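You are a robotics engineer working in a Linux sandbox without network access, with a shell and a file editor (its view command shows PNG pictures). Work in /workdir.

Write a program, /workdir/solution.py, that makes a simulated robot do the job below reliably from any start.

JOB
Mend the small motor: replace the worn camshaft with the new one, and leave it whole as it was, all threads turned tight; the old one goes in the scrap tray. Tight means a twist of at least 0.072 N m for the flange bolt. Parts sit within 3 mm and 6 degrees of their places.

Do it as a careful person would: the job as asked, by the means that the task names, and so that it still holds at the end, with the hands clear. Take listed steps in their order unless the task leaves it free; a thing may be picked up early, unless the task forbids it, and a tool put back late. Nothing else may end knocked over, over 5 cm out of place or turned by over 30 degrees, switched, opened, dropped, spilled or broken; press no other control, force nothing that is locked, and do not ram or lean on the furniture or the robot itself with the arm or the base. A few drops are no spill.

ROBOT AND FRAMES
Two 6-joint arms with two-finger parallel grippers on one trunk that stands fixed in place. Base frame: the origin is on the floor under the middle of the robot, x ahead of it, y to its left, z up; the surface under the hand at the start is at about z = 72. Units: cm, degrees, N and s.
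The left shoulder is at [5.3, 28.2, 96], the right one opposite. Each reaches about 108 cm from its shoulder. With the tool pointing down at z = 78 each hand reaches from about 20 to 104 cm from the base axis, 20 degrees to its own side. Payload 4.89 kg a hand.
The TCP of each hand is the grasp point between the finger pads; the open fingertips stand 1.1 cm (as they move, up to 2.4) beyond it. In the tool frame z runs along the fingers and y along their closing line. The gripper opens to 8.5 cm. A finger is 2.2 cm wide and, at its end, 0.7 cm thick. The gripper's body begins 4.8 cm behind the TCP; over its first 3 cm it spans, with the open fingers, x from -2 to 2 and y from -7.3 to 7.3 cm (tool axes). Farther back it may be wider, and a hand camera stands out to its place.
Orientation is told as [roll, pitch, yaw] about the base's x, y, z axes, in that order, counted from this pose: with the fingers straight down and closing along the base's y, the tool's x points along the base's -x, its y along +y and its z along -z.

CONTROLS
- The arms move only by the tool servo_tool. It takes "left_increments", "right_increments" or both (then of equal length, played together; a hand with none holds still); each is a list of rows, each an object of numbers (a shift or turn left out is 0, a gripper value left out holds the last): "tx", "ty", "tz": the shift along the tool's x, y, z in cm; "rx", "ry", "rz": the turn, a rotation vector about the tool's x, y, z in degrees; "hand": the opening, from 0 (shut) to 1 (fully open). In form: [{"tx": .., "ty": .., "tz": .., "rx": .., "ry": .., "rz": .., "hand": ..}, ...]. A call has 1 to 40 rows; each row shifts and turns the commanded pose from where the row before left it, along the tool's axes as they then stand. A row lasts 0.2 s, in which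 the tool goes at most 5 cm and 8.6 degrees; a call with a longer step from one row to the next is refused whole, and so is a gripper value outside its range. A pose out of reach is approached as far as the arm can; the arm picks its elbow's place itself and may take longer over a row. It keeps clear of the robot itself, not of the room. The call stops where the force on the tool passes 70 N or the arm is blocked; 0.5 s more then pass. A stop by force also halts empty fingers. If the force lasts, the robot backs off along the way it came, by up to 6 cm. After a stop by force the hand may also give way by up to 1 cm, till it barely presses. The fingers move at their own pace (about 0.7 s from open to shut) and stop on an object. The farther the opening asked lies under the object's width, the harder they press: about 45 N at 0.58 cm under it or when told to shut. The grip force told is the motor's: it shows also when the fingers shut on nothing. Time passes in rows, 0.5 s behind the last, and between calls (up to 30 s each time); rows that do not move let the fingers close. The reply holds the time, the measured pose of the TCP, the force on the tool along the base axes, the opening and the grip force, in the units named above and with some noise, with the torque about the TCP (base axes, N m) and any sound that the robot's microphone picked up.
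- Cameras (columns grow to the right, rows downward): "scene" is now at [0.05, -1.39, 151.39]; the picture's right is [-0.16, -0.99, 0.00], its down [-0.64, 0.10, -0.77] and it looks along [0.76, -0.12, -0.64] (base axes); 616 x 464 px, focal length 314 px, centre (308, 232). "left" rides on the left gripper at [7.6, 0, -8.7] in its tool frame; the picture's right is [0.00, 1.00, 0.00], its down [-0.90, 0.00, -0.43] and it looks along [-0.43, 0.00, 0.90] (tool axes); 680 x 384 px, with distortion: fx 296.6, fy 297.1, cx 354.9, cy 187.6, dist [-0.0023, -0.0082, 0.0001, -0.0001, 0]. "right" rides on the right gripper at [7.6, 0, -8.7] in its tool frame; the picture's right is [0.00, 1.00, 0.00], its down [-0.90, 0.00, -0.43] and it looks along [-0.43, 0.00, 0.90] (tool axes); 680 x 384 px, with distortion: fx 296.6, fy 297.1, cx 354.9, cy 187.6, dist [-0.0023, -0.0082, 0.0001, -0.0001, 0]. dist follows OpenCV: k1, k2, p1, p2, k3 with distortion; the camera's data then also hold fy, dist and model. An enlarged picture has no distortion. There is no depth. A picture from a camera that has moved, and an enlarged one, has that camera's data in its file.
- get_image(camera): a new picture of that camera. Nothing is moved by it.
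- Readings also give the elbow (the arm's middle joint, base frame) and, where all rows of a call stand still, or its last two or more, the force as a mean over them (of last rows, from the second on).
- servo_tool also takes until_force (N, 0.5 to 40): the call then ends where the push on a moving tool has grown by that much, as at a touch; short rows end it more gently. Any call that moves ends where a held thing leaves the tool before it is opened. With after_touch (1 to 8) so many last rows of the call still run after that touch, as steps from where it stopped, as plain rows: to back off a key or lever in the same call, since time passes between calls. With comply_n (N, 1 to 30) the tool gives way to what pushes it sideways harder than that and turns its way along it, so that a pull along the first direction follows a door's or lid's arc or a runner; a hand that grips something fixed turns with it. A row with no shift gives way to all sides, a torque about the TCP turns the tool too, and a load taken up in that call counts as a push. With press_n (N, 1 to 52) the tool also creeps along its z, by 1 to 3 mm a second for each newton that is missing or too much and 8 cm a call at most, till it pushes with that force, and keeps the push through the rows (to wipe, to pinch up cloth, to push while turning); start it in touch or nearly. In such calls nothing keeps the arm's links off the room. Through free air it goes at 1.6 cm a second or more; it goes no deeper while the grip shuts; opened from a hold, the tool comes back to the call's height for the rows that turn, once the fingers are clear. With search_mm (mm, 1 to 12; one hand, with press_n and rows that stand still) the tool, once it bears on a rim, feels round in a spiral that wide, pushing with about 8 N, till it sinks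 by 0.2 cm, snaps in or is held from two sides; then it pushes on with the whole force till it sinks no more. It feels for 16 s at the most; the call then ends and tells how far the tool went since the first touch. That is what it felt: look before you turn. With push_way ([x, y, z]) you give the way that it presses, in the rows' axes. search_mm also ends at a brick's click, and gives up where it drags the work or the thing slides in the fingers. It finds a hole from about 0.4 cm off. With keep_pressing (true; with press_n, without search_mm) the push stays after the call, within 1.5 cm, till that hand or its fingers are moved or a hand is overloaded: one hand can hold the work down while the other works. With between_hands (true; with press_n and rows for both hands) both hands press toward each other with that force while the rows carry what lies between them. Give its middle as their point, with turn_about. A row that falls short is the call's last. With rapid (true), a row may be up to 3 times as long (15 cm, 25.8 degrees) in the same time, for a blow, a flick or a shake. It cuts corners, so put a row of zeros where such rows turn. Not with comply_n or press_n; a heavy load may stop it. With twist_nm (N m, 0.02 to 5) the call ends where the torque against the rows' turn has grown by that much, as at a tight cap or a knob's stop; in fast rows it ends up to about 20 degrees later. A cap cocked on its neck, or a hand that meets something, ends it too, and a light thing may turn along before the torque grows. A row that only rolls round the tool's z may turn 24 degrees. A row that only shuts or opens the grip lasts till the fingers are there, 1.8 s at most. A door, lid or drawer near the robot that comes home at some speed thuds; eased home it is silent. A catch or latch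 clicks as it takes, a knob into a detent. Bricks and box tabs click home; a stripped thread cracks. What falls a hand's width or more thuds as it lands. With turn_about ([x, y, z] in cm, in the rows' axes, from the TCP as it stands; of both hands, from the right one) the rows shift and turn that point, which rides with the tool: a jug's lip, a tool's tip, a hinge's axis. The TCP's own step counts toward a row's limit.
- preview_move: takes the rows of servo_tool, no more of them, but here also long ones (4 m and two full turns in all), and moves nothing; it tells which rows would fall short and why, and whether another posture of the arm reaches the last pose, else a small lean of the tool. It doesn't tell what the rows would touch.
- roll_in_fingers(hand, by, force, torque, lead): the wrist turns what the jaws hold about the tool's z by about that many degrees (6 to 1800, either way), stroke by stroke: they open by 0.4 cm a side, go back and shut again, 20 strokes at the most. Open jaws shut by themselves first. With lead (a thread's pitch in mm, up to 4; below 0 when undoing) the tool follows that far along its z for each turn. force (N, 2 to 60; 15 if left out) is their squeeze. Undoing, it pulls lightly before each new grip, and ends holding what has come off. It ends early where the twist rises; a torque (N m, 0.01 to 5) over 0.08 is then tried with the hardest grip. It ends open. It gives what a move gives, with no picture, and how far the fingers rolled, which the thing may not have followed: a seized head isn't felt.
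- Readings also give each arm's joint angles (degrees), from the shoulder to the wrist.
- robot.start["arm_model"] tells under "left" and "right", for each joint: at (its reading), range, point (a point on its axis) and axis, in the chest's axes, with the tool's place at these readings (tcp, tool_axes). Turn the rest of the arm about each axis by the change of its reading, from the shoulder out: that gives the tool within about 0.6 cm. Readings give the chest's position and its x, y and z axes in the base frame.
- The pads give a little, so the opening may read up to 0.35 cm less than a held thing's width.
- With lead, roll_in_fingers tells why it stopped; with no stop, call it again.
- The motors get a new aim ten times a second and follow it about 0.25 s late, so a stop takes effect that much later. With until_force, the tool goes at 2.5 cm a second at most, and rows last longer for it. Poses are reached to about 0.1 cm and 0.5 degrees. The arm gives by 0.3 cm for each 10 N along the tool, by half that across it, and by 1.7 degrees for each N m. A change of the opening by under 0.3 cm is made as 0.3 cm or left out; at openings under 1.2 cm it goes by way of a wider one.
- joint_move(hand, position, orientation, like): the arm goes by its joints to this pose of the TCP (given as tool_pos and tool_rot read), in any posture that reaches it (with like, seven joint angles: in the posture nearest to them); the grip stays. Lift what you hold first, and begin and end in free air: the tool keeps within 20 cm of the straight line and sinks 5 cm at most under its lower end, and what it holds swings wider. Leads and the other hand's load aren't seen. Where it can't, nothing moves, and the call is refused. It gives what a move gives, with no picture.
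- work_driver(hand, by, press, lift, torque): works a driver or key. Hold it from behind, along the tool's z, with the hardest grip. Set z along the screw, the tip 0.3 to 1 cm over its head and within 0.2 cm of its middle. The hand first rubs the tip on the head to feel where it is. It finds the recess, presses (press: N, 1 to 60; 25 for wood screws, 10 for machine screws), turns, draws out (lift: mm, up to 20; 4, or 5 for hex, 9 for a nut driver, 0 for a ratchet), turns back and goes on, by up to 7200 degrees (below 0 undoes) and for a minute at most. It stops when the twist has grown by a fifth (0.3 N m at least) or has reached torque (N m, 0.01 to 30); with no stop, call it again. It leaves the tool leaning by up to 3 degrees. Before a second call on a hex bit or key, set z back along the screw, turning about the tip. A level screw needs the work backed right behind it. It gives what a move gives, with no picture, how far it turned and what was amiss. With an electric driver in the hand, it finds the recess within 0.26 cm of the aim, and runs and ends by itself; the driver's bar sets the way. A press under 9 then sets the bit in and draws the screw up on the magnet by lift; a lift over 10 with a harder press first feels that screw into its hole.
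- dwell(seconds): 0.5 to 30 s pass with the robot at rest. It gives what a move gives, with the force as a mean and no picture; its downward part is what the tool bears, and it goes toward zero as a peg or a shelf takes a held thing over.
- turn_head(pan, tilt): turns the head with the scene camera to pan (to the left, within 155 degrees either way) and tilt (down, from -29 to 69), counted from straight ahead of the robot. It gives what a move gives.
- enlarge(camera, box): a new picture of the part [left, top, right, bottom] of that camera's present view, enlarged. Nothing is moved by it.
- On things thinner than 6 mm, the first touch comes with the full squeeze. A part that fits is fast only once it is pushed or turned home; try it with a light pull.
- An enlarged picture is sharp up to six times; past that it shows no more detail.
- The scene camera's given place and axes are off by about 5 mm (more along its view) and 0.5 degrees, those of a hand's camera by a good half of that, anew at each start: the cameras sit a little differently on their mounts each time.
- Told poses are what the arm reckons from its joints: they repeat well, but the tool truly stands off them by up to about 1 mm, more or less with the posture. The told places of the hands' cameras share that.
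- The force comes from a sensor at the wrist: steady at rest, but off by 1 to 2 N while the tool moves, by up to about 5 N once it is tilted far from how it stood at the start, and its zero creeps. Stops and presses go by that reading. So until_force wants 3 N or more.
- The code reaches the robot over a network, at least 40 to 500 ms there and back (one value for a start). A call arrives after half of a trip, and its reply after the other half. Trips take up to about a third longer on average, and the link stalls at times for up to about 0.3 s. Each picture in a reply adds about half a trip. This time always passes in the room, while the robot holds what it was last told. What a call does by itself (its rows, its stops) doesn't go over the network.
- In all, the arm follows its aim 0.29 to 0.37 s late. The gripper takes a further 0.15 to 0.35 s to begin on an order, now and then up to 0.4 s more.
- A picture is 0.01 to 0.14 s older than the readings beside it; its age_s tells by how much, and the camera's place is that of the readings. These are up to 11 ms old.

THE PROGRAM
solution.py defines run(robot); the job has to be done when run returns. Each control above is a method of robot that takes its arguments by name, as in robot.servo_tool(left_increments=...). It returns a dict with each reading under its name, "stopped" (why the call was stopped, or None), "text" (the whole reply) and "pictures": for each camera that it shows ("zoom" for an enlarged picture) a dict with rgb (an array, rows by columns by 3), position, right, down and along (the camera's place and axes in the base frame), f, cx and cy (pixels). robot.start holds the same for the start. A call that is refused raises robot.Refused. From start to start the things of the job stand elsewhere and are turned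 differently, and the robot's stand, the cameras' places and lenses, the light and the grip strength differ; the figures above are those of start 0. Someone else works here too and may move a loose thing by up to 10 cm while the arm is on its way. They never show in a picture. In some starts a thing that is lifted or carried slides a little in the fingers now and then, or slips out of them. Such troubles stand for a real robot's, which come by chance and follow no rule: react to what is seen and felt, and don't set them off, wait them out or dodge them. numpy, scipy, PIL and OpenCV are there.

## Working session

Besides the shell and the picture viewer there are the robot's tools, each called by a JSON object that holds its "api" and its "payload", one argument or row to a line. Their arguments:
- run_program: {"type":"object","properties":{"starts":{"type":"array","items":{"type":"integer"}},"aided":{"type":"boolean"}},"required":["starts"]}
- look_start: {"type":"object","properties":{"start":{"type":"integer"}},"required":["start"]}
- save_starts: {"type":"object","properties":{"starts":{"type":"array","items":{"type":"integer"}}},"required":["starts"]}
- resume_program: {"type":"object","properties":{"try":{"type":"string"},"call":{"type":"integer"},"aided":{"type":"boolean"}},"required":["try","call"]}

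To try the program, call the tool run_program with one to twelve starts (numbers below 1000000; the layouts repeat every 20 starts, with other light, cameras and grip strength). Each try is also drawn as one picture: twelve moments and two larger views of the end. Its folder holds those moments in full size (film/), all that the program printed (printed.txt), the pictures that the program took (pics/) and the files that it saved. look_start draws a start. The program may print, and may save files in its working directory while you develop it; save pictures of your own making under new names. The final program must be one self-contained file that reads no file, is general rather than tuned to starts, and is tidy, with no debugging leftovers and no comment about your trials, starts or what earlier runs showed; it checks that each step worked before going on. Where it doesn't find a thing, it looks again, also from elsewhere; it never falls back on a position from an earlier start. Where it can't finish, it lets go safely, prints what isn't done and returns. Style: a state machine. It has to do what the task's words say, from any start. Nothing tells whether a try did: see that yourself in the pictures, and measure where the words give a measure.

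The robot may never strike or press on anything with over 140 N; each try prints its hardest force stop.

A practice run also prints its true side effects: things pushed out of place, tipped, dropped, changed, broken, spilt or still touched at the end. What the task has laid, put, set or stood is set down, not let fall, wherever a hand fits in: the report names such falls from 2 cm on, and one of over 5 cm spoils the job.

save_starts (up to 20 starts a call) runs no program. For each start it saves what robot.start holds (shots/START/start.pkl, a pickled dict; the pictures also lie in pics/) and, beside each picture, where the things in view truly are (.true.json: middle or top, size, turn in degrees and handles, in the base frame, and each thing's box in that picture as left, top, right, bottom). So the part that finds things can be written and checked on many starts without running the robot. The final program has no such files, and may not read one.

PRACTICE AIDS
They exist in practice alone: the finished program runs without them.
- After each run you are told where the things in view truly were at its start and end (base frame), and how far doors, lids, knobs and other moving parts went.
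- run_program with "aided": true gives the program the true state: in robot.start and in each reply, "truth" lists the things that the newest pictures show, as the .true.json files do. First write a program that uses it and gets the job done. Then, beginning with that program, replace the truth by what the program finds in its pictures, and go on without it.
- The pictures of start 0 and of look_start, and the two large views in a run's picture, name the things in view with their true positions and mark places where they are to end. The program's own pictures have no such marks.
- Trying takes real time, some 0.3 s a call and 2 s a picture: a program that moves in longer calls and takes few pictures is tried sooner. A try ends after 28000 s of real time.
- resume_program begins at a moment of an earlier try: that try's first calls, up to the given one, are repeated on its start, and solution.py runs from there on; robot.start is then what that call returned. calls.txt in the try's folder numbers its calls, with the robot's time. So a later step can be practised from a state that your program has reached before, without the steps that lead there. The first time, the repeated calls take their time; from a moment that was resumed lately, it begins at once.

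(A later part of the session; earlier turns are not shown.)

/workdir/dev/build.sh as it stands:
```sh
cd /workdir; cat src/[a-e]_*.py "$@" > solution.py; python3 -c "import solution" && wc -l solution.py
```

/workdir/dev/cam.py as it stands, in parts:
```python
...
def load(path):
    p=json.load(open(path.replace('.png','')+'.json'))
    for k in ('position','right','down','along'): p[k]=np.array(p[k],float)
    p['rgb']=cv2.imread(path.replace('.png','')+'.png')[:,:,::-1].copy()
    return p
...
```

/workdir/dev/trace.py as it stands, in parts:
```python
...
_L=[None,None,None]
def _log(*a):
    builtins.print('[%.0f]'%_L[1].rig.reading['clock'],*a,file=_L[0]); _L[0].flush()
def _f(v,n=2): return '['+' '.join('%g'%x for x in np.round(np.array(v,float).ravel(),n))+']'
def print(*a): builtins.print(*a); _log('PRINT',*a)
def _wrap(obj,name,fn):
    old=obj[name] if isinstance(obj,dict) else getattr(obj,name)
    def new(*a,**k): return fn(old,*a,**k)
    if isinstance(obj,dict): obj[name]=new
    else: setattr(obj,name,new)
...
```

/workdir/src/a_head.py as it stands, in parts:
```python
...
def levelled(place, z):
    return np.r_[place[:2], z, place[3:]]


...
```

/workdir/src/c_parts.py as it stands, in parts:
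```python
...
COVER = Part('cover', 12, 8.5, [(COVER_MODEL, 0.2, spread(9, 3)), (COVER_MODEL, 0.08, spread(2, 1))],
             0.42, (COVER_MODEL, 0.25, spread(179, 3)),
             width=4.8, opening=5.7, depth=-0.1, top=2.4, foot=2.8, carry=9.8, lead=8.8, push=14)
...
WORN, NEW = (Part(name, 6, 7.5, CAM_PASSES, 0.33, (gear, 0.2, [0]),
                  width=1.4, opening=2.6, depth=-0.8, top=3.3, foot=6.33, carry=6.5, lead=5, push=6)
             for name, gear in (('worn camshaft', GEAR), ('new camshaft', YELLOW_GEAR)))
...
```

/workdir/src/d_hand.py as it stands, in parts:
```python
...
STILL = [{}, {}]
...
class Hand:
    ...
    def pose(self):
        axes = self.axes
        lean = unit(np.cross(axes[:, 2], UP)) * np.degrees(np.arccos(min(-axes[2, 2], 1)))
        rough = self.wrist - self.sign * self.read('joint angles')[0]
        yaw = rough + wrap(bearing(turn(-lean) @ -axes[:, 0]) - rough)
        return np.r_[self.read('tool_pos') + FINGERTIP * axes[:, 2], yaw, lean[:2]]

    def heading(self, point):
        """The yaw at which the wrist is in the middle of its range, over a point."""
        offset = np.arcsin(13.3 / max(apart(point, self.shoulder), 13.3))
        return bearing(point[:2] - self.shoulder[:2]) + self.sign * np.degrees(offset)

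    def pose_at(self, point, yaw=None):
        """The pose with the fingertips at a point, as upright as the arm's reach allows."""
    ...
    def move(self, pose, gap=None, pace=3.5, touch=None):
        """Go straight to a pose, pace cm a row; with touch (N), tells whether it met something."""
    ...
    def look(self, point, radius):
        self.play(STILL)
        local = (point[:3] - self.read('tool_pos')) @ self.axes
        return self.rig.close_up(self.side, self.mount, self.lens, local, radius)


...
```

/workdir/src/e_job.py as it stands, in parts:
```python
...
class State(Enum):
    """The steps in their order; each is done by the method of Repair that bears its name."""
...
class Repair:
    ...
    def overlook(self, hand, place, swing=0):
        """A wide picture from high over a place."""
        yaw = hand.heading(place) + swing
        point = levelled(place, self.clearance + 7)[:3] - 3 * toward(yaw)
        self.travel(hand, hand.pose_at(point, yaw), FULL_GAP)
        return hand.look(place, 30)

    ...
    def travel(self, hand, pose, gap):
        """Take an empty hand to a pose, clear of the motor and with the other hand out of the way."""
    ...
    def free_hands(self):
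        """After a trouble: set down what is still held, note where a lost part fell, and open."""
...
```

{"api": "run_program", "payload": {
  "starts": [2,3,4,5,6,7,8,9,10,11,14,19],
  "aided": true
}}

```text
start 2: the program ran to its end; ended at 1393 s after 678 calls; force stops 0; side effects: none; picture: runs/012_start2/film.png
truly, at the start (base frame, cm): new camshaft middle [70.5, -17.5, 78.7], turned 10.0 degrees; side cover middle [75.4, 5.0, 87.4], turned -90.0 degrees; flange bolt middle [67.8, 12.6, 86.1], turned -90.0 degrees; flange bolt middle [71.5, -4.1, 86.1], turned -90.0 degrees; flange bolt middle [83.0, 1.8, 86.1], turned -90.0 degrees; flange bolt middle [81.1, 14.1, 86.1], turned -90.0 degrees; scrap tray top [86.5, -23.2, 73.9], turned -90.0 degrees; small motor middle [76.5, 2.4, 82.7], turned -90.0 degrees
truly, at the end (base frame, cm): side cover middle [75.5, 4.9, 87.4], turned -90.0 degrees; flange bolt middle [67.8, 12.6, 86.1], turned -144.0 degrees; flange bolt middle [71.6, -4.1, 86.1], turned -54.0 degrees; flange bolt middle [83.0, 1.7, 86.1], turned 121.0 degrees; flange bolt middle [81.1, 14.0, 86.1], turned -83.0 degrees; worn camshaft middle [86.6, -23.4, 76.5], turned -93.0 degrees; scrap tray top [86.5, -23.2, 73.9], turned -90.0 degrees; wire brush middle [79.0, -40.0, 74.0], turned -6.0 degrees
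The motor is mended.

start 3: the program ran to its end; ended at 1716 s after 705 calls; force stops 0; side effects: none; picture: runs/012_start3/film.png
truly, at the start (base frame, cm): new camshaft middle [70.5, -17.5, 78.7], turned 10.0 degrees; side cover middle [75.4, 5.0, 87.4], turned -90.0 degrees; flange bolt middle [67.8, 12.6, 86.1], turned -90.0 degrees; flange bolt middle [71.5, -4.1, 86.1], turned -90.0 degrees; flange bolt middle [83.0, 1.8, 86.1], turned -90.0 degrees; flange bolt middle [81.1, 14.1, 86.1], turned -90.0 degrees; scrap tray top [86.5, -23.2, 73.9], turned -90.0 degrees; wire brush middle [79.0, -40.0, 74.0], turned -6.0 degrees; scrap tray middle [86.5, -23.2, 75.1], turned -90.0 degrees; scrubbing brush middle [88.7, -53.0, 76.2], turned 5.0 degrees; small motor middle [76.5, 2.4, 82.7], turned -90.0 degrees
truly, at the end (base frame, cm): side cover middle [75.3, 5.0, 87.4], turned -90.0 degrees; flange bolt middle [67.8, 12.6, 86.1], turned -141.0 degrees; flange bolt middle [71.5, -4.1, 86.1], turned 66.0 degrees; flange bolt middle [82.9, 1.8, 86.1], turned -89.0 degrees; flange bolt middle [81.0, 14.0, 86.1], turned -67.0 degrees; worn camshaft middle [86.3, -23.3, 76.5], turned -86.0 degrees; scrap tray top [86.5, -23.2, 73.9], turned -90.0 degrees; wire brush middle [79.0, -40.0, 74.0], turned -6.0 degrees
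Trying to put the cover back: the cover slipped out of the fingers.
The motor is mended.

start 4: the program ran to its end; ended at 1534 s after 709 calls; force stops 0; side effects: none; picture: runs/012_start4/film.png
truly, at the start (base frame, cm): new camshaft middle [70.5, -17.5, 78.7], turned 10.0 degrees; side cover middle [75.4, 5.0, 87.4], turned -90.0 degrees; flange bolt middle [67.8, 12.6, 86.1], turned -90.0 degrees; flange bolt middle [71.5, -4.1, 86.1], turned -90.0 degrees; flange bolt middle [83.0, 1.8, 86.1], turned -90.0 degrees; flange bolt middle [81.1, 14.1, 86.1], turned -90.0 degrees; scrap tray top [86.5, -23.2, 73.9], turned -90.0 degrees; wire brush middle [79.0, -40.0, 74.0], turned -6.0 degrees; scrap tray middle [86.5, -23.2, 75.1], turned -90.0 degrees; scrubbing brush middle [88.7, -53.0, 76.2], turned 5.0 degrees; small motor middle [76.5, 2.4, 82.7], turned -90.0 degrees
truly, at the end (base frame, cm): side cover middle [75.4, 5.0, 87.4], turned -90.0 degrees; flange bolt middle [67.8, 12.6, 86.1], turned 29.0 degrees; flange bolt middle [71.5, -4.1, 86.1], turned 46.0 degrees; flange bolt middle [83.0, 1.7, 86.1], turned 66.0 degrees; flange bolt middle [81.1, 14.0, 86.1], turned -22.0 degrees; worn camshaft middle [86.6, -22.9, 76.5], turned -95.0 degrees; scrap tray top [86.5, -23.2, 73.9], turned -90.0 degrees; wire brush middle [79.0, -40.0, 74.0], turned -6.0 degrees
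Trying to put the thrust collar back: the collar slipped out of the fingers.
Trying to put the cover back: the cover slipped out of the fingers.
The motor is mended.

start 5: the program ran to its end; ended at 1540 s after 686 calls; force stops 0; side effects: none; picture: runs/012_start5/film.png
truly, at the start (base frame, cm): new camshaft middle [70.5, -17.5, 78.7], turned 10.0 degrees; side cover middle [75.4, 5.0, 87.4], turned -90.0 degrees; flange bolt middle [67.8, 12.6, 86.1], turned -90.0 degrees; flange bolt middle [71.5, -4.1, 86.1], turned -90.0 degrees; flange bolt middle [81.1, 14.1, 86.1], turned -90.0 degrees; scrap tray top [86.5, -23.2, 73.9], turned -90.0 degrees; wire brush middle [79.0, -40.0, 74.0], turned -6.0 degrees; scrap tray middle [86.5, -23.2, 75.1], turned -90.0 degrees; small motor middle [76.5, 2.4, 82.7], turned -90.0 degrees
truly, at the end (base frame, cm): side cover middle [75.4, 5.0, 87.4], turned -90.0 degrees; flange bolt middle [67.8, 12.7, 86.1], turned -160.0 degrees; flange bolt middle [71.5, -4.0, 86.1], turned -66.0 degrees; flange bolt middle [83.0, 1.8, 86.1], turned 56.0 degrees; flange bolt middle [81.1, 14.1, 86.1], turned -15.0 degrees; worn camshaft middle [86.6, -23.1, 76.5], turned -101.0 degrees; scrap tray top [86.5, -23.2, 73.9], turned -90.0 degrees; wire brush middle [79.0, -40.0, 74.0], turned -6.0 degrees
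The motor is mended.

start 6: the program ran to its end; ended at 1622 s after 672 calls; force stops 0; side effects: none; picture: runs/012_start6/film.png
truly, at the start (base frame, cm): new camshaft middle [70.5, -17.5, 78.7], turned 10.0 degrees; side cover middle [75.4, 5.0, 87.4], turned -90.0 degrees; flange bolt middle [67.8, 12.6, 86.1], turned -90.0 degrees; flange bolt middle [83.0, 1.8, 86.1], turned -90.0 degrees; flange bolt middle [81.1, 14.1, 86.1], turned -90.0 degrees; scrap tray top [86.5, -23.2, 73.9], turned -90.0 degrees; small motor middle [76.5, 2.4, 82.7], turned -90.0 degrees
truly, at the end (base frame, cm): side cover middle [75.4, 4.9, 87.4], turned -90.0 degrees; flange bolt middle [67.8, 12.6, 86.1], turned -22.0 degrees; flange bolt middle [71.5, -4.1, 86.1], turned -47.0 degrees; flange bolt middle [83.0, 1.7, 86.1], turned 103.0 degrees; flange bolt middle [81.1, 14.0, 86.1], turned 6.0 degrees; worn camshaft middle [86.9, -23.5, 76.5], turned -105.0 degrees; scrap tray top [86.5, -23.2, 73.9], turned -90.0 degrees; wire brush middle [79.0, -40.0, 74.0], turned -6.0 degrees
The motor is mended.

start 7: the program ran to its end; ended at 1478 s after 666 calls; force stops 0; side effects: none; picture: runs/012_start7/film.png
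truly, at the start (base frame, cm): new camshaft middle [70.5, -17.5, 78.7], turned 10.0 degrees; side cover middle [75.4, 5.0, 87.4], turned -90.0 degrees; flange bolt middle [67.8, 12.7, 86.1], turned -90.0 degrees; flange bolt middle [71.5, -4.1, 86.1], turned -90.0 degrees; flange bolt middle [83.0, 1.8, 86.1], turned -90.0 degrees; scrap tray top [86.5, -23.2, 73.9], turned -90.0 degrees; wire brush middle [79.0, -40.0, 74.0], turned -6.0 degrees; small motor middle [76.5, 2.4, 82.7], turned -90.0 degrees; scrap tray middle [86.5, -23.2, 75.1], turned -90.0 degrees; scrubbing brush middle [88.7, -53.0, 76.2], turned 5.0 degrees; engine board middle [81.5, 3.0, 74.4], turned -90.0 degrees
truly, at the end (base frame, cm): side cover middle [75.3, 5.0, 87.4], turned -90.0 degrees; flange bolt middle [67.8, 12.6, 86.1], turned -87.0 degrees; flange bolt middle [71.5, -4.1, 86.1], turned 76.0 degrees; flange bolt middle [83.0, 1.8, 86.1], turned -178.0 degrees; flange bolt middle [81.1, 14.0, 86.1], turned -125.0 degrees; worn camshaft middle [86.5, -23.0, 76.5], turned -104.0 degrees; scrap tray top [86.5, -23.2, 73.9], turned -90.0 degrees; wire brush middle [79.0, -40.0, 74.0], turned -6.0 degrees
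The motor is mended.

start 8: the program ran to its end; ended at 1494 s after 688 calls; force stops 0; side effects: none; picture: runs/012_start8/film.png
truly, at the start (base frame, cm): new camshaft middle [70.5, -17.5, 78.7], turned 10.0 degrees; side cover middle [75.4, 5.0, 87.4], turned -90.0 degrees; flange bolt middle [67.8, 12.6, 86.1], turned -90.0 degrees; flange bolt middle [71.5, -4.1, 86.1], turned -90.0 degrees; flange bolt middle [83.0, 1.8, 86.1], turned -90.0 degrees; flange bolt middle [81.1, 14.1, 86.1], turned -90.0 degrees; scrap tray top [86.5, -23.2, 73.9], turned -90.0 degrees; small motor middle [76.5, 2.4, 82.7], turned -90.0 degrees; wire brush middle [79.0, -40.0, 74.0], turned -6.0 degrees
truly, at the end (base frame, cm): side cover middle [75.4, 5.0, 87.4], turned -90.0 degrees; flange bolt middle [67.8, 12.6, 86.1], turned -123.0 degrees; flange bolt middle [71.5, -4.1, 86.1], turned -116.0 degrees; flange bolt middle [83.0, 1.8, 86.1], turned -102.0 degrees; flange bolt middle [81.1, 14.1, 86.1], turned -114.0 degrees; worn camshaft middle [86.6, -23.4, 76.5], turned -100.0 degrees; scrap tray top [86.5, -23.2, 73.9], turned -90.0 degrees; wire brush middle [79.0, -40.0, 74.0], turned -6.0 degrees
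The motor is mended.

start 9: the program ran to its end; ended at 1311 s after 655 calls; force stops 0; side effects: none; picture: runs/012_start9/film.png
truly, at the start (base frame, cm): new camshaft middle [70.5, -17.5, 78.7], turned 10.0 degrees; side cover middle [75.4, 5.0, 87.4], turned -90.0 degrees; flange bolt middle [67.8, 12.6, 86.1], turned -90.0 degrees; flange bolt middle [71.5, -4.1, 86.1], turned -90.0 degrees; flange bolt middle [83.0, 1.8, 86.1], turned -90.0 degrees; flange bolt middle [81.1, 14.1, 86.1], turned -90.0 degrees; scrap tray top [86.5, -23.2, 73.9], turned -90.0 degrees; small motor middle [76.5, 2.4, 82.7], turned -90.0 degrees; 12 mm tee wrench middle [97.8, 53.2, 78.2], turned -92.0 degrees; spanner middle [97.2, 49.9, 77.8], turned 178.0 degrees; wire brush middle [79.0, -40.0, 74.0], turned -6.0 degrees; engine board middle [81.5, 3.0, 74.4], turned -90.0 degrees; pliers middle [97.3, 49.4, 73.8], turned 2.0 degrees
truly, at the end (base frame, cm): side cover middle [75.4, 5.0, 87.4], turned -90.0 degrees; flange bolt middle [67.8, 12.7, 86.1], turned 113.0 degrees; flange bolt middle [71.5, -4.1, 86.1], turned 68.0 degrees; flange bolt middle [83.0, 1.8, 86.1], turned -40.0 degrees; flange bolt middle [81.1, 14.1, 86.1], turned 124.0 degrees; worn camshaft middle [86.6, -23.5, 76.5], turned -101.0 degrees; scrap tray top [86.5, -23.2, 73.9], turned -90.0 degrees; wire brush middle [79.0, -40.0, 74.0], turned -6.0 degrees
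The motor is mended.

start 10: the program ran to its end; ended at 1347 s after 671 calls; force stops 0; side effects: none; picture: runs/012_start10/film.png
truly, at the start (base frame, cm): new camshaft middle [65.5, -12.5, 78.7], turned 10.0 degrees; side cover middle [70.4, 10.0, 87.4], turned -90.0 degrees; flange bolt middle [62.8, 17.7, 86.1], turned -90.0 degrees; flange bolt middle [66.5, 0.9, 86.1], turned -90.0 degrees; flange bolt middle [78.0, 6.8, 86.1], turned -90.0 degrees; flange bolt middle [76.1, 19.1, 86.1], turned -90.0 degrees; scrap tray top [81.5, -18.2, 73.9], turned -90.0 degrees; small motor middle [71.5, 7.4, 82.7], turned -90.0 degrees
truly, at the end (base frame, cm): side cover middle [70.4, 10.0, 87.4], turned -90.0 degrees; flange bolt middle [62.8, 17.6, 86.1], turned 125.0 degrees; flange bolt middle [66.5, 0.9, 86.1], turned -115.0 degrees; flange bolt middle [78.0, 6.8, 86.1], turned 80.0 degrees; flange bolt middle [76.1, 19.0, 86.1], turned 108.0 degrees; worn camshaft middle [81.8, -18.3, 76.5], turned -102.0 degrees; scrap tray top [81.5, -18.2, 73.9], turned -90.0 degrees; wire brush middle [74.0, -35.0, 74.0], turned -6.0 degrees; scrubbing brush middle [83.7, -48.0, 76.2], turned 5.0 degrees; small motor middle [71.5, 7.4, 82.7], turned -90.0 degrees; rubber mallet middle [58.0, -66.0, 74.9], turned -2.0 degrees
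The motor is mended.

start 11: the program ran to its end; ended at 1622 s after 673 calls; force stops 0; side effects: none; picture: runs/012_start11/film.png
truly, at the start (base frame, cm): new camshaft middle [65.5, -12.5, 78.7], turned 10.0 degrees; side cover middle [70.4, 10.0, 87.4], turned -90.0 degrees; flange bolt middle [62.8, 17.6, 86.1], turned -90.0 degrees; flange bolt middle [66.5, 0.9, 86.1], turned -90.0 degrees; flange bolt middle [78.0, 6.8, 86.1], turned -90.0 degrees; flange bolt middle [76.1, 19.1, 86.1], turned -90.0 degrees; scrap tray top [81.5, -18.2, 73.9], turned -90.0 degrees; scrap tray middle [81.5, -18.2, 75.1], turned -90.0 degrees; wire brush middle [74.0, -35.0, 74.0], turned -6.0 degrees; small motor middle [71.5, 7.4, 82.7], turned -90.0 degrees; scrubbing brush middle [83.7, -48.0, 76.2], turned 5.0 degrees; engine board middle [76.5, 8.0, 74.4], turned -90.0 degrees
truly, at the end (base frame, cm): side cover middle [70.4, 10.0, 87.4], turned -90.0 degrees; flange bolt middle [62.8, 17.6, 86.1], turned 127.0 degrees; flange bolt middle [66.6, 0.9, 86.1], turned 96.0 degrees; flange bolt middle [78.0, 6.8, 86.1], turned -98.0 degrees; flange bolt middle [76.1, 19.0, 86.1], turned -38.0 degrees; worn camshaft middle [81.4, -18.3, 76.5], turned -90.0 degrees; scrap tray top [81.5, -18.2, 73.9], turned -90.0 degrees; wire brush middle [74.0, -35.0, 74.0], turned -6.0 degrees; scrubbing brush middle [83.7, -48.0, 76.2], turned 5.0 degrees; small motor middle [71.5, 7.4, 82.7], turned -90.0 degrees; rubber mallet middle [58.0, -66.0, 74.9], turned -2.0 degrees
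The motor is mended.

start 14: the program ran to its end; ended at 1651 s after 700 calls; force stops 0; side effects: none; picture: runs/012_start14/film.png
truly, at the start (base frame, cm): new camshaft middle [75.5, -17.5, 78.7], turned 10.0 degrees; side cover middle [80.4, 5.0, 87.4], turned -90.0 degrees; flange bolt middle [72.8, 12.6, 86.1], turned -90.0 degrees; flange bolt middle [76.5, -4.1, 86.1], turned -90.0 degrees; flange bolt middle [88.0, 1.8, 86.1], turned -90.0 degrees; flange bolt middle [86.1, 14.1, 86.1], turned -90.0 degrees; scrap tray top [91.5, -23.2, 73.9], turned -90.0 degrees
truly, at the end (base frame, cm): side cover middle [80.3, 5.1, 87.4], turned -90.0 degrees; flange bolt middle [72.7, 12.7, 86.1], turned 32.0 degrees; flange bolt middle [76.5, -4.0, 86.1], turned -113.0 degrees; flange bolt middle [87.9, 1.8, 86.1], turned 4.0 degrees; flange bolt middle [86.0, 14.1, 86.1], turned -89.0 degrees; worn camshaft middle [91.7, -23.0, 76.5], turned -103.0 degrees; scrap tray top [91.5, -23.2, 73.9], turned -90.0 degrees
Trying to take off the thrust collar: the collar slipped out of the fingers.
The motor is mended.

start 19: the program ran to its end; ended at 1430 s after 666 calls; force stops 0; side effects: none; picture: runs/012_start19/film.png
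truly, at the start (base frame, cm): new camshaft middle [65.5, -22.5, 78.7], turned 10.0 degrees; side cover middle [70.4, 0.0, 87.4], turned -90.0 degrees; flange bolt middle [62.8, 7.6, 86.1], turned -90.0 degrees; flange bolt middle [66.5, -9.1, 86.1], turned -90.0 degrees; flange bolt middle [78.0, -3.2, 86.1], turned -90.0 degrees; flange bolt middle [76.1, 9.1, 86.1], turned -90.0 degrees; scrap tray top [81.5, -28.2, 73.9], turned -90.0 degrees; small motor middle [71.5, -2.6, 82.7], turned -90.0 degrees; wire brush middle [74.0, -45.0, 74.0], turned -6.0 degrees; scrap tray middle [81.5, -28.2, 75.1], turned -90.0 degrees; engine board middle [76.5, -2.0, 74.4], turned -90.0 degrees; scrubbing brush middle [83.7, -58.0, 76.2], turned 5.0 degrees
truly, at the end (base frame, cm): side cover middle [70.4, 0.0, 87.4], turned -90.0 degrees; flange bolt middle [62.8, 7.6, 86.1], turned 9.0 degrees; flange bolt middle [66.5, -9.1, 86.1], turned 12.0 degrees; flange bolt middle [77.9, -3.3, 86.1], turned -10.0 degrees; flange bolt middle [76.1, 9.0, 86.1], turned -38.0 degrees; worn camshaft middle [81.5, -28.6, 76.5], turned -97.0 degrees; scrap tray top [81.5, -28.2, 73.9], turned -90.0 degrees; wire brush middle [74.0, -45.0, 74.0], turned -6.0 degrees; scrap tray middle [81.5, -28.2, 75.1], turned -90.0 degrees
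The motor is mended.
```

```bash
cd /workdir && mkdir -p dev/v012 && cp src/*.py dev/v012/ && cat > dev/stat.py <<'EOF'
import sys,glob,re,numpy as np,collections
np.set_printoptions(precision=2,suppress=True)
D=collections.defaultdict(list); odd=collections.Counter()
for run in sys.argv[1:]:
  for f in sorted(glob.glob(f'/workdir/runs/{run}_start*/log.txt')):
    st=''; s=f.split('/')[-2]
    for l in open(f):
        if '] == ' in l: st=l.split()[-1]
        m=re.match(r'\[\d+\] (LOCATE [a-z ]+?|SEARCH \w+) \[.*score ([\d.-]+) ?(?:err\[([^\]]*)\])?',l)
        if m: D[st,m[1]].append((float(m[2]),np.array(m[3].split(),float) if m[3] else None,s))
        for k in ('sound','leant','out of reach','blocked','hardest','search_mm','heard','thud','crack'):
            if k in l: odd[s,st,k]+=1
for k,v in D.items():
    sc=np.array([x[0] for x in v]); e=np.array([x[1] for x in v if x[1] is not None and x[0]>0.2])
    print(f'{k[0]:13s} {k[1]:22s} n={len(v):3d} {np.sort(sc)[:3]} med {np.median(sc):.2f}', *(('mean',e.mean(0),'max',abs(e).max(0)) if len(e) else ()))
print(dict(odd))
EOF
python3 dev/stat.py 012; for s in 3 4 14; do echo "--- $s"; grep -v 'look<\|move<travel\|send_home\|settle' runs/012_start$s/log.txt | grep -B4 -A9 "PRINT Trying" | cut -c1-200; done
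```

```text
WITHDRAW      SEARCH survey          n= 48 [0.52 0.53 0.53] med 0.66
UNDO_BOLT     LOCATE bolt            n= 48 [0.69 0.71 0.72] med 0.75 mean [-0.03 -0.03  0.    0.65] max [0.12 0.11 0.1  4.6 ]
REMOVE_COVER  LOCATE cover           n= 12 [0.63 0.65 0.66] med 0.66 mean [-0.   -0.04  0.02 -0.05] max [0.1  0.1  0.09 0.26]
REMOVE_COVER  SEARCH take            n= 12 [0.58 0.58 0.58] med 0.60
REMOVE_COLLAR LOCATE open case       n= 13 [0.67 0.77 0.78] med 0.81
REMOVE_COLLAR LOCATE collar          n= 13 [0.54 0.55 0.57] med 0.58 mean [-0.03 -0.02 -0.08  0.  ] max [0.09 0.17 0.23 0.  ]
REMOVE_COLLAR SEARCH take            n= 13 [0.58 0.6  0.6 ] med 0.61
SCRAP_WORN    SEARCH scrap_worn      n= 12 [0.98 0.98 0.98] med 0.99
SCRAP_WORN    LOCATE worn camshaft   n= 12 [0.44 0.47 0.47] med 0.49 mean [-0.02 -0.    0.03 -0.13] max [0.06 0.14 0.15 1.15]
SCRAP_WORN    SEARCH take            n= 12 [0.34 0.35 0.35] med 0.38
FIT_NEW       LOCATE open case       n= 12 [0.67 0.77 0.78] med 0.81
FIT_NEW       SEARCH fit_new         n= 12 [0.99 0.99 0.99] med 1.00
FIT_NEW       LOCATE new camshaft    n= 29 [0.44 0.45 0.46] med 0.52 mean [-0.02  0.    0.04 -0.05] max [0.11 0.16 0.14 1.66]
FIT_NEW       SEARCH take            n= 12 [0.32 0.33 0.35] med 0.39
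FIT_NEW       SEARCH held_place      n= 12 [0.25 0.25 0.27] med 0.29 mean [-0.05 -0.05  0.04 -0.64] max [0.12 0.13 0.15 2.89]
FIT_COLLAR    LOCATE new camshaft    n= 13 [0.44 0.45 0.45] med 0.50 mean [-0.03  0.01  0.04 -0.03] max [0.09 0.16 0.13 1.69]
FIT_COLLAR    LOCATE collar          n= 25 [0.51 0.53 0.54] med 0.85 mean [-0.02 -0.01 -0.06  0.  ] max [0.08 0.13 0.22 0.  ]
FIT_COLLAR    SEARCH take            n= 13 [0.9  0.93 0.93] med 0.96
FIT_COLLAR    SEARCH held_place      n= 12 [0.58 0.58 0.58] med 0.59 mean [-0.02 -0.03  0.    0.  ] max [0.07 0.13 0.24 0.  ]
FIT_COVER     LOCATE open case       n= 14 [0.74 0.8  0.8 ] med 0.84
FIT_COVER     LOCATE cover           n= 26 [0.63 0.65 0.65] med 0.70 mean [ 0.02 -0.04  0.   -0.07] max [0.11 0.12 0.09 0.44]
FIT_COVER     SEARCH take            n= 14 [0.6  0.63 0.66] med 0.67
FIT_COVER     SEARCH held_place      n= 13 [0.5  0.56 0.59] med 0.59 mean [-0.01 -0.02  0.06  0.04] max [0.09 0.09 0.18 0.93]
TIGHTEN_BOLT  LOCATE bolt            n= 96 [0.67 0.68 0.69] med 0.75 mean [-0.03 -0.02 -0.02  0.06] max [0.16 0.12 0.17 3.18]
{('012_start14', 'REMOVE_COLLAR', 'heard'): 1, ('012_start14', 'REMOVE_COLLAR', 'thud'): 1, ('012_start4', 'FIT_COVER', 'heard'): 1, ('012_start4', 'FIT_COVER', 'thud'): 1, ('012_start8', 'FIT_COVER', 'search_mm'): 1}
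--- 3
[988]    l move<take 6 [75.37 28.65 76.3] [12.1 -0.1 0.4] F [0.1 -0.1 0.5] T 0.0 gap 5.73 {'until_force': 3} 
[991]    l grip<take 1 [75.36 28.63 76.31] [12 -0.2 0.4] F [-1.4 0.7 1.5] T -0.17 gap 4.71  
[994]    l move<take 13 [75.37 28.68 79.18] [12.1 -0.1 0.4] F [-0.2 0.2 -6.2] T 0.01 gap 4.71 {'until_force': 15} 
[996]    l move<take 16 [75.41 28.58 83.33] [12.1 -0.1 0.1] F [-0.5 0.3 0.3] T -0.02 gap 3.13  stopped in row 5 (left hand): the held thing left the tool
[996] PRINT Trying to put the cover back: the cover slipped out of the fingers.
[1000]    l grip<release 1 [75.41 28.57 83.32] [12.1 -0.1 0.2] F [-0.4 -0.1 0.3] T -0.02 gap 5.73  
[1000] == FIT_COVER
[1014] LOCATE open case [75.17 5.93 87.47 0.04] d [0.01 -0.02 -0.01 -0] score 0.85  1.1s
[1030] LOCATE cover [75.36 28.68 76.21 0.66] d [-0.06 0.11 0.79 0.61] score 0.76 err[-0.03 -0.02 -0.09 -0.34] tilt 0 1.4s
[1035]    l move<take 8 [75.38 28.68 83.96] [13 0 -0.2] F [0.1 0.5 -0.1] T 0.03 gap 5.73  
[1037]    l move<take 6 [75.34 28.66 79.58] [12.5 0 -0.1] F [-0.5 0.4 0.5] T 0.03 gap 5.73  
[1038] SEARCH take [75.36 28.68 76.21 0.66] d [0 0 0 0] score 0.67 
[1042]    l move<take 7 [75.31 28.65 76.81] [12.5 -0.1 0.3] F [0.2 0 0.4] T 0.02 gap 5.73 {'until_force': 5} 
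[1044]    l move<take 7 [75.39 28.66 76.32] [12.5 0 -0.1] F [-0.4 0.7 0.6] T 0.03 gap 5.73 {'until_force': 3} 
--- 4
[772]    r move<take 1 [54.9 -2.88 71.9] [23.8 0.2 -0] F [-0.6 -0.7 0.3] T -0.01 gap 3.57  
[774]    r grip<take 1 [54.92 -2.9 72.01] [23.8 0.2 -0.1] F [0 -1.6 2.4] T 0.01 gap 2.35  
[777]    r move<take 13 [54.85 -2.91 74.94] [23.8 0.3 -0.1] F [-0.5 -0.5 -0.6] T -0.02 gap 2.35 {'until_force': 15} 
[779]    r move<take 16 [54.91 -2.88 83.86] [23.8 0.3 -0.1] F [-0.4 -0.3 -0.5] T -0.03 gap 0.0  stopped in row 8 (right hand): the held thing left the tool
[779] PRINT Trying to put the thrust collar back: the collar slipped out of the fingers.
[783]    r grip<release 1 [54.93 -2.9 83.86] [23.8 0.2 -0] F [-0.5 -0.1 -0.6] T -0.01 gap 3.6  
[783] == FIT_COLLAR
[794] LOCATE new camshaft [74.07 1.16 84.46 76.96] d [-0.02 -0 0.02 1.22] score 0.50 err[-0.03 -0.04 0.03 -0.04] tilt 0 3.7s
[812] LOCATE collar [54.57 -3.38 72.53 -0.17] d [-0.36 -0.48 -0.83 -0] score 0.94 err[-0.03 0.02 -0.07 0] tilt 0 0.2s
[815]    r move<take 10 [54.6 -3.32 78.36] [24.5 0.3 0.1] F [-0.5 -0.1 -0.5] T -0.02 gap 3.6  
[817]    r move<take 6 [54.58 -3.39 73.53] [24 -0.3 0.1] F [-0.6 -0.2 -0.1] T 0.0 gap 3.6  
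[818] SEARCH take [54.57 -3.34 72.53 24.3] d [0 0.04 0 0] score 0.96 
[820]    r move<take 3 [54.55 -3.44 72.34] [24.6 -0.3 -0.3] F [-1 -0.3 -0.1] T 0.0 gap 3.6 {'until_force': 5} 
[822]    r move<take 7 [54.63 -3.39 71.89] [24.1 0.3 0.1] F [-1 -0.5 0.1] T -0.01 gap 3.6 {'until_force': 3} stopped in row 7 (right hand): force
--
[903]    l move<take 7 [76.83 27.87 76.46] [13 -0.2 -0.1] F [-0.2 -0.6 -0.3] T -0.02 gap 5.71 {'until_force': 3} 
[905]    l grip<take 1 [76.82 27.86 76.46] [13 -0.2 -0.1] F [-1.1 -1 0.6] T 0.05 gap 4.73  
[909]    l move<take 13 [76.88 27.88 79.37] [13 -0.2 -0.1] F [0.1 -0.5 -6.6] T -0.01 gap 4.73 {'until_force': 15} 
[912]    l move<take 16 [76.83 27.9 93.23] [13 -0.1 -0.3] F [0.2 -0.6 -0.7] T 0.0 gap 2.41  heard: thud | stopped in row 12 (left hand): the held thing left the tool
[912] PRINT Trying to put the cover back: the cover slipped out of the fingers.
[915]    l grip<release 1 [76.82 27.89 93.23] [13 -0.1 -0.2] F [0.1 -0.4 -0.8] T -0.03 gap 5.77  
[915] == FIT_COVER
[926] LOCATE open case [75.32 5.95 87.64 -0.15] d [-0 0 -0.01 -0.01] score 0.84  1.2s
[939] LOCATE cover [76.82 27.92 76.35 2.56] d [0 0.03 0.75 2.71] score 0.75 err[0.07 -0.07 0.05 -0.44] tilt 0 1.3s
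[943]    l move<take 8 [76.83 27.91 84.07] [14.3 -0.2 -0] F [0.3 -0.6 -0.4] T -0.03 gap 5.71  
[945]    l move<take 6 [76.81 27.87 79.72] [14.8 0.2 0.1] F [0.4 -0.3 -0.2] T -0.01 gap 5.71  
[946] SEARCH take [76.82 27.92 76.35 2.56] d [0 0 0 0] score 0.66 
[949]    l move<take 8 [76.79 27.88 76.92] [14.8 0.2 0.1] F [0.4 -0.4 -0.2] T -0.03 gap 5.71 {'until_force': 5} 
[951]    l move<take 6 [76.81 28 76.46] [14.3 -0.3 0.1] F [0.6 -0.1 -0.5] T -0.02 gap 5.71 {'until_force': 3} 
--- 14
[640]    r grip<take 1 [78.95 1.14 84.6] [75.3 0.1 -0.2] F [1.3 -0.1 0.1] T 0.02 gap 2.35  
[643]    r move<take 13 [79.03 1.24 87.57] [75.3 0.1 -0.2] F [1.3 -0.2 0.2] T 0.01 gap 2.35 {'until_force': 15} 
[646]    r move<take 7 [78.99 1.26 93.05] [75.3 0.1 -0.2] F [1 0 -0.4] T 0.01 gap 2.35  
[649]    r move<carry 15 [57.11 -1.71 93.11] [-0.8 -0.2 -0.3] F [1.7 -0.3 0.3] T 0.02 gap 0.0  heard: thud | stopped in row 15 (right hand): the held thing left the tool
[649] PRINT Trying to take off the thrust collar: the collar slipped out of the fingers.
[654]    r grip<release 1 [57.12 -1.71 93.11] [-0.7 -0.2 -0.2] F [1.6 0 0.3] T 0.03 gap 3.61  
[654] == REMOVE_COLLAR
[664] LOCATE open case [80.24 6.02 87.52 0.09] d [-0 0.02 -0.02 0] score 0.78  1.3s
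[681] LOCATE collar [57.92 -1.46 72.52 0.09] d [0.81 0.26 -0.76 -0] score 0.89 err[-0.08 -0.06 -0.08 0] tilt 0 0.3s
[685]    r move<take 11 [57.96 -1.46 78.23] [18.5 -0.1 0.1] F [0.8 0 0.6] T 0.02 gap 3.56  
[687]    r move<take 6 [57.91 -1.48 73.58] [18.6 -0.1 0.1] F [1.1 -0.1 0.5] T 0.04 gap 3.56  
[688] SEARCH take [57.89 -1.46 72.52 18.53] d [-0.03 0 0 0] score 0.94 
[691]    r move<take 4 [57.88 -1.44 72.27] [18.6 0.4 0.1] F [1.4 0 0] T 0.03 gap 3.61 {'until_force': 5} 
[693]    r move<take 6 [58.03 -1.38 71.89] [18.6 -0.1 0.1] F [1.1 0 0.9] T 0.03 gap 3.56 {'until_force': 3} 
```

```bash
cd /workdir && cat > dev/inject.py <<'EOF'


# ======== dev: injected drops
_DROP={}
def _inject(old,h,rows,**k):
    if h.load in _DROP and 'press_n' not in k:
        rows=[dict(r) for r in rows]
        for i,r in enumerate(rows):
            _DROP[h.load]-=np.linalg.norm([r.get(a,0) for a in('tx','ty','tz')])
            if _DROP[h.load]<0:
                del _DROP[h.load]; r['hand']=min(1,(h.load.width+2)/8.5); rows=rows[:i+2]+STILL; _log('INJECT'); break
    return old(h,rows,**k)
_wrap(Hand,'play',_inject)
EOF
cat > dev/h1.py <<'EOF'
def _hook(job):
    rnd=np.random.default_rng(int(job.left.pose[0]*1000)); robot=job.rig.robot
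    def record(hand,part,key,d):
        job.free_hands(); at_=hand.pose
        hand.move(hand.pose_at(levelled(hand.pose,job.clearance+6),hand.pose[3]))
        job.overlook(hand,at_[:4]); ts=[t for t in _L[2] if key in t['name'] or (part is COVER and 'bolt' in t['name'])]
        if not ts: robot.get_image(camera='scene'); ts=[t for t in _L[2] if key in t['name']]
        _log('DROPPED',key,'d %.0f'%d,'hand',_f(at_[:3]-job.motor[:3],1),*[(t['name'][:4],_f(t['centre']-job.motor[:3],1),t['yaw'],t.get('tilt')) for t in ts]); _log('TRUTH',ts)
        if ts:
            p=np.r_[ts[0]['centre'],0]; pt=levelled(p,max(job.clearance,p[2]+9))
            for sw in (-50,50):
                job.travel(hand,hand.pose_at(pt,hand.heading(pt)+sw),8.5); hand.look(p,part.radius+1)
            _log('LOCATE fallen',key,_f(p),'d [0 0 0 0]')
    def go():
        st=State.SURVEY
        while st!=State.SCRAP_WORN:
            try: st=getattr(job,st.name.lower())()
            except Trouble as t: _log('TROUBLE',t); job.free_hands()
        for fn,hand,part,key,d in((job.scrap_worn,job.right,WORN,'worn',rnd.uniform(6,36)),(job.fit_new,job.right,NEW,'new cam',rnd.uniform(5,34)),(job.fit_cover,job.left,COVER,'cover',rnd.uniform(22,42))):
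            _DROP[part]=d
            try: fn()
            except Trouble as t: _log('TROUBLE',t)
            try: record(hand,part,key,d)
            except Trouble as t: _log('TROUBLE',t)
    job.run=go
EOF
sh dev/build.sh dev/trace.py dev/inject.py dev/h1.py
```

```text
1141 solution.py
```

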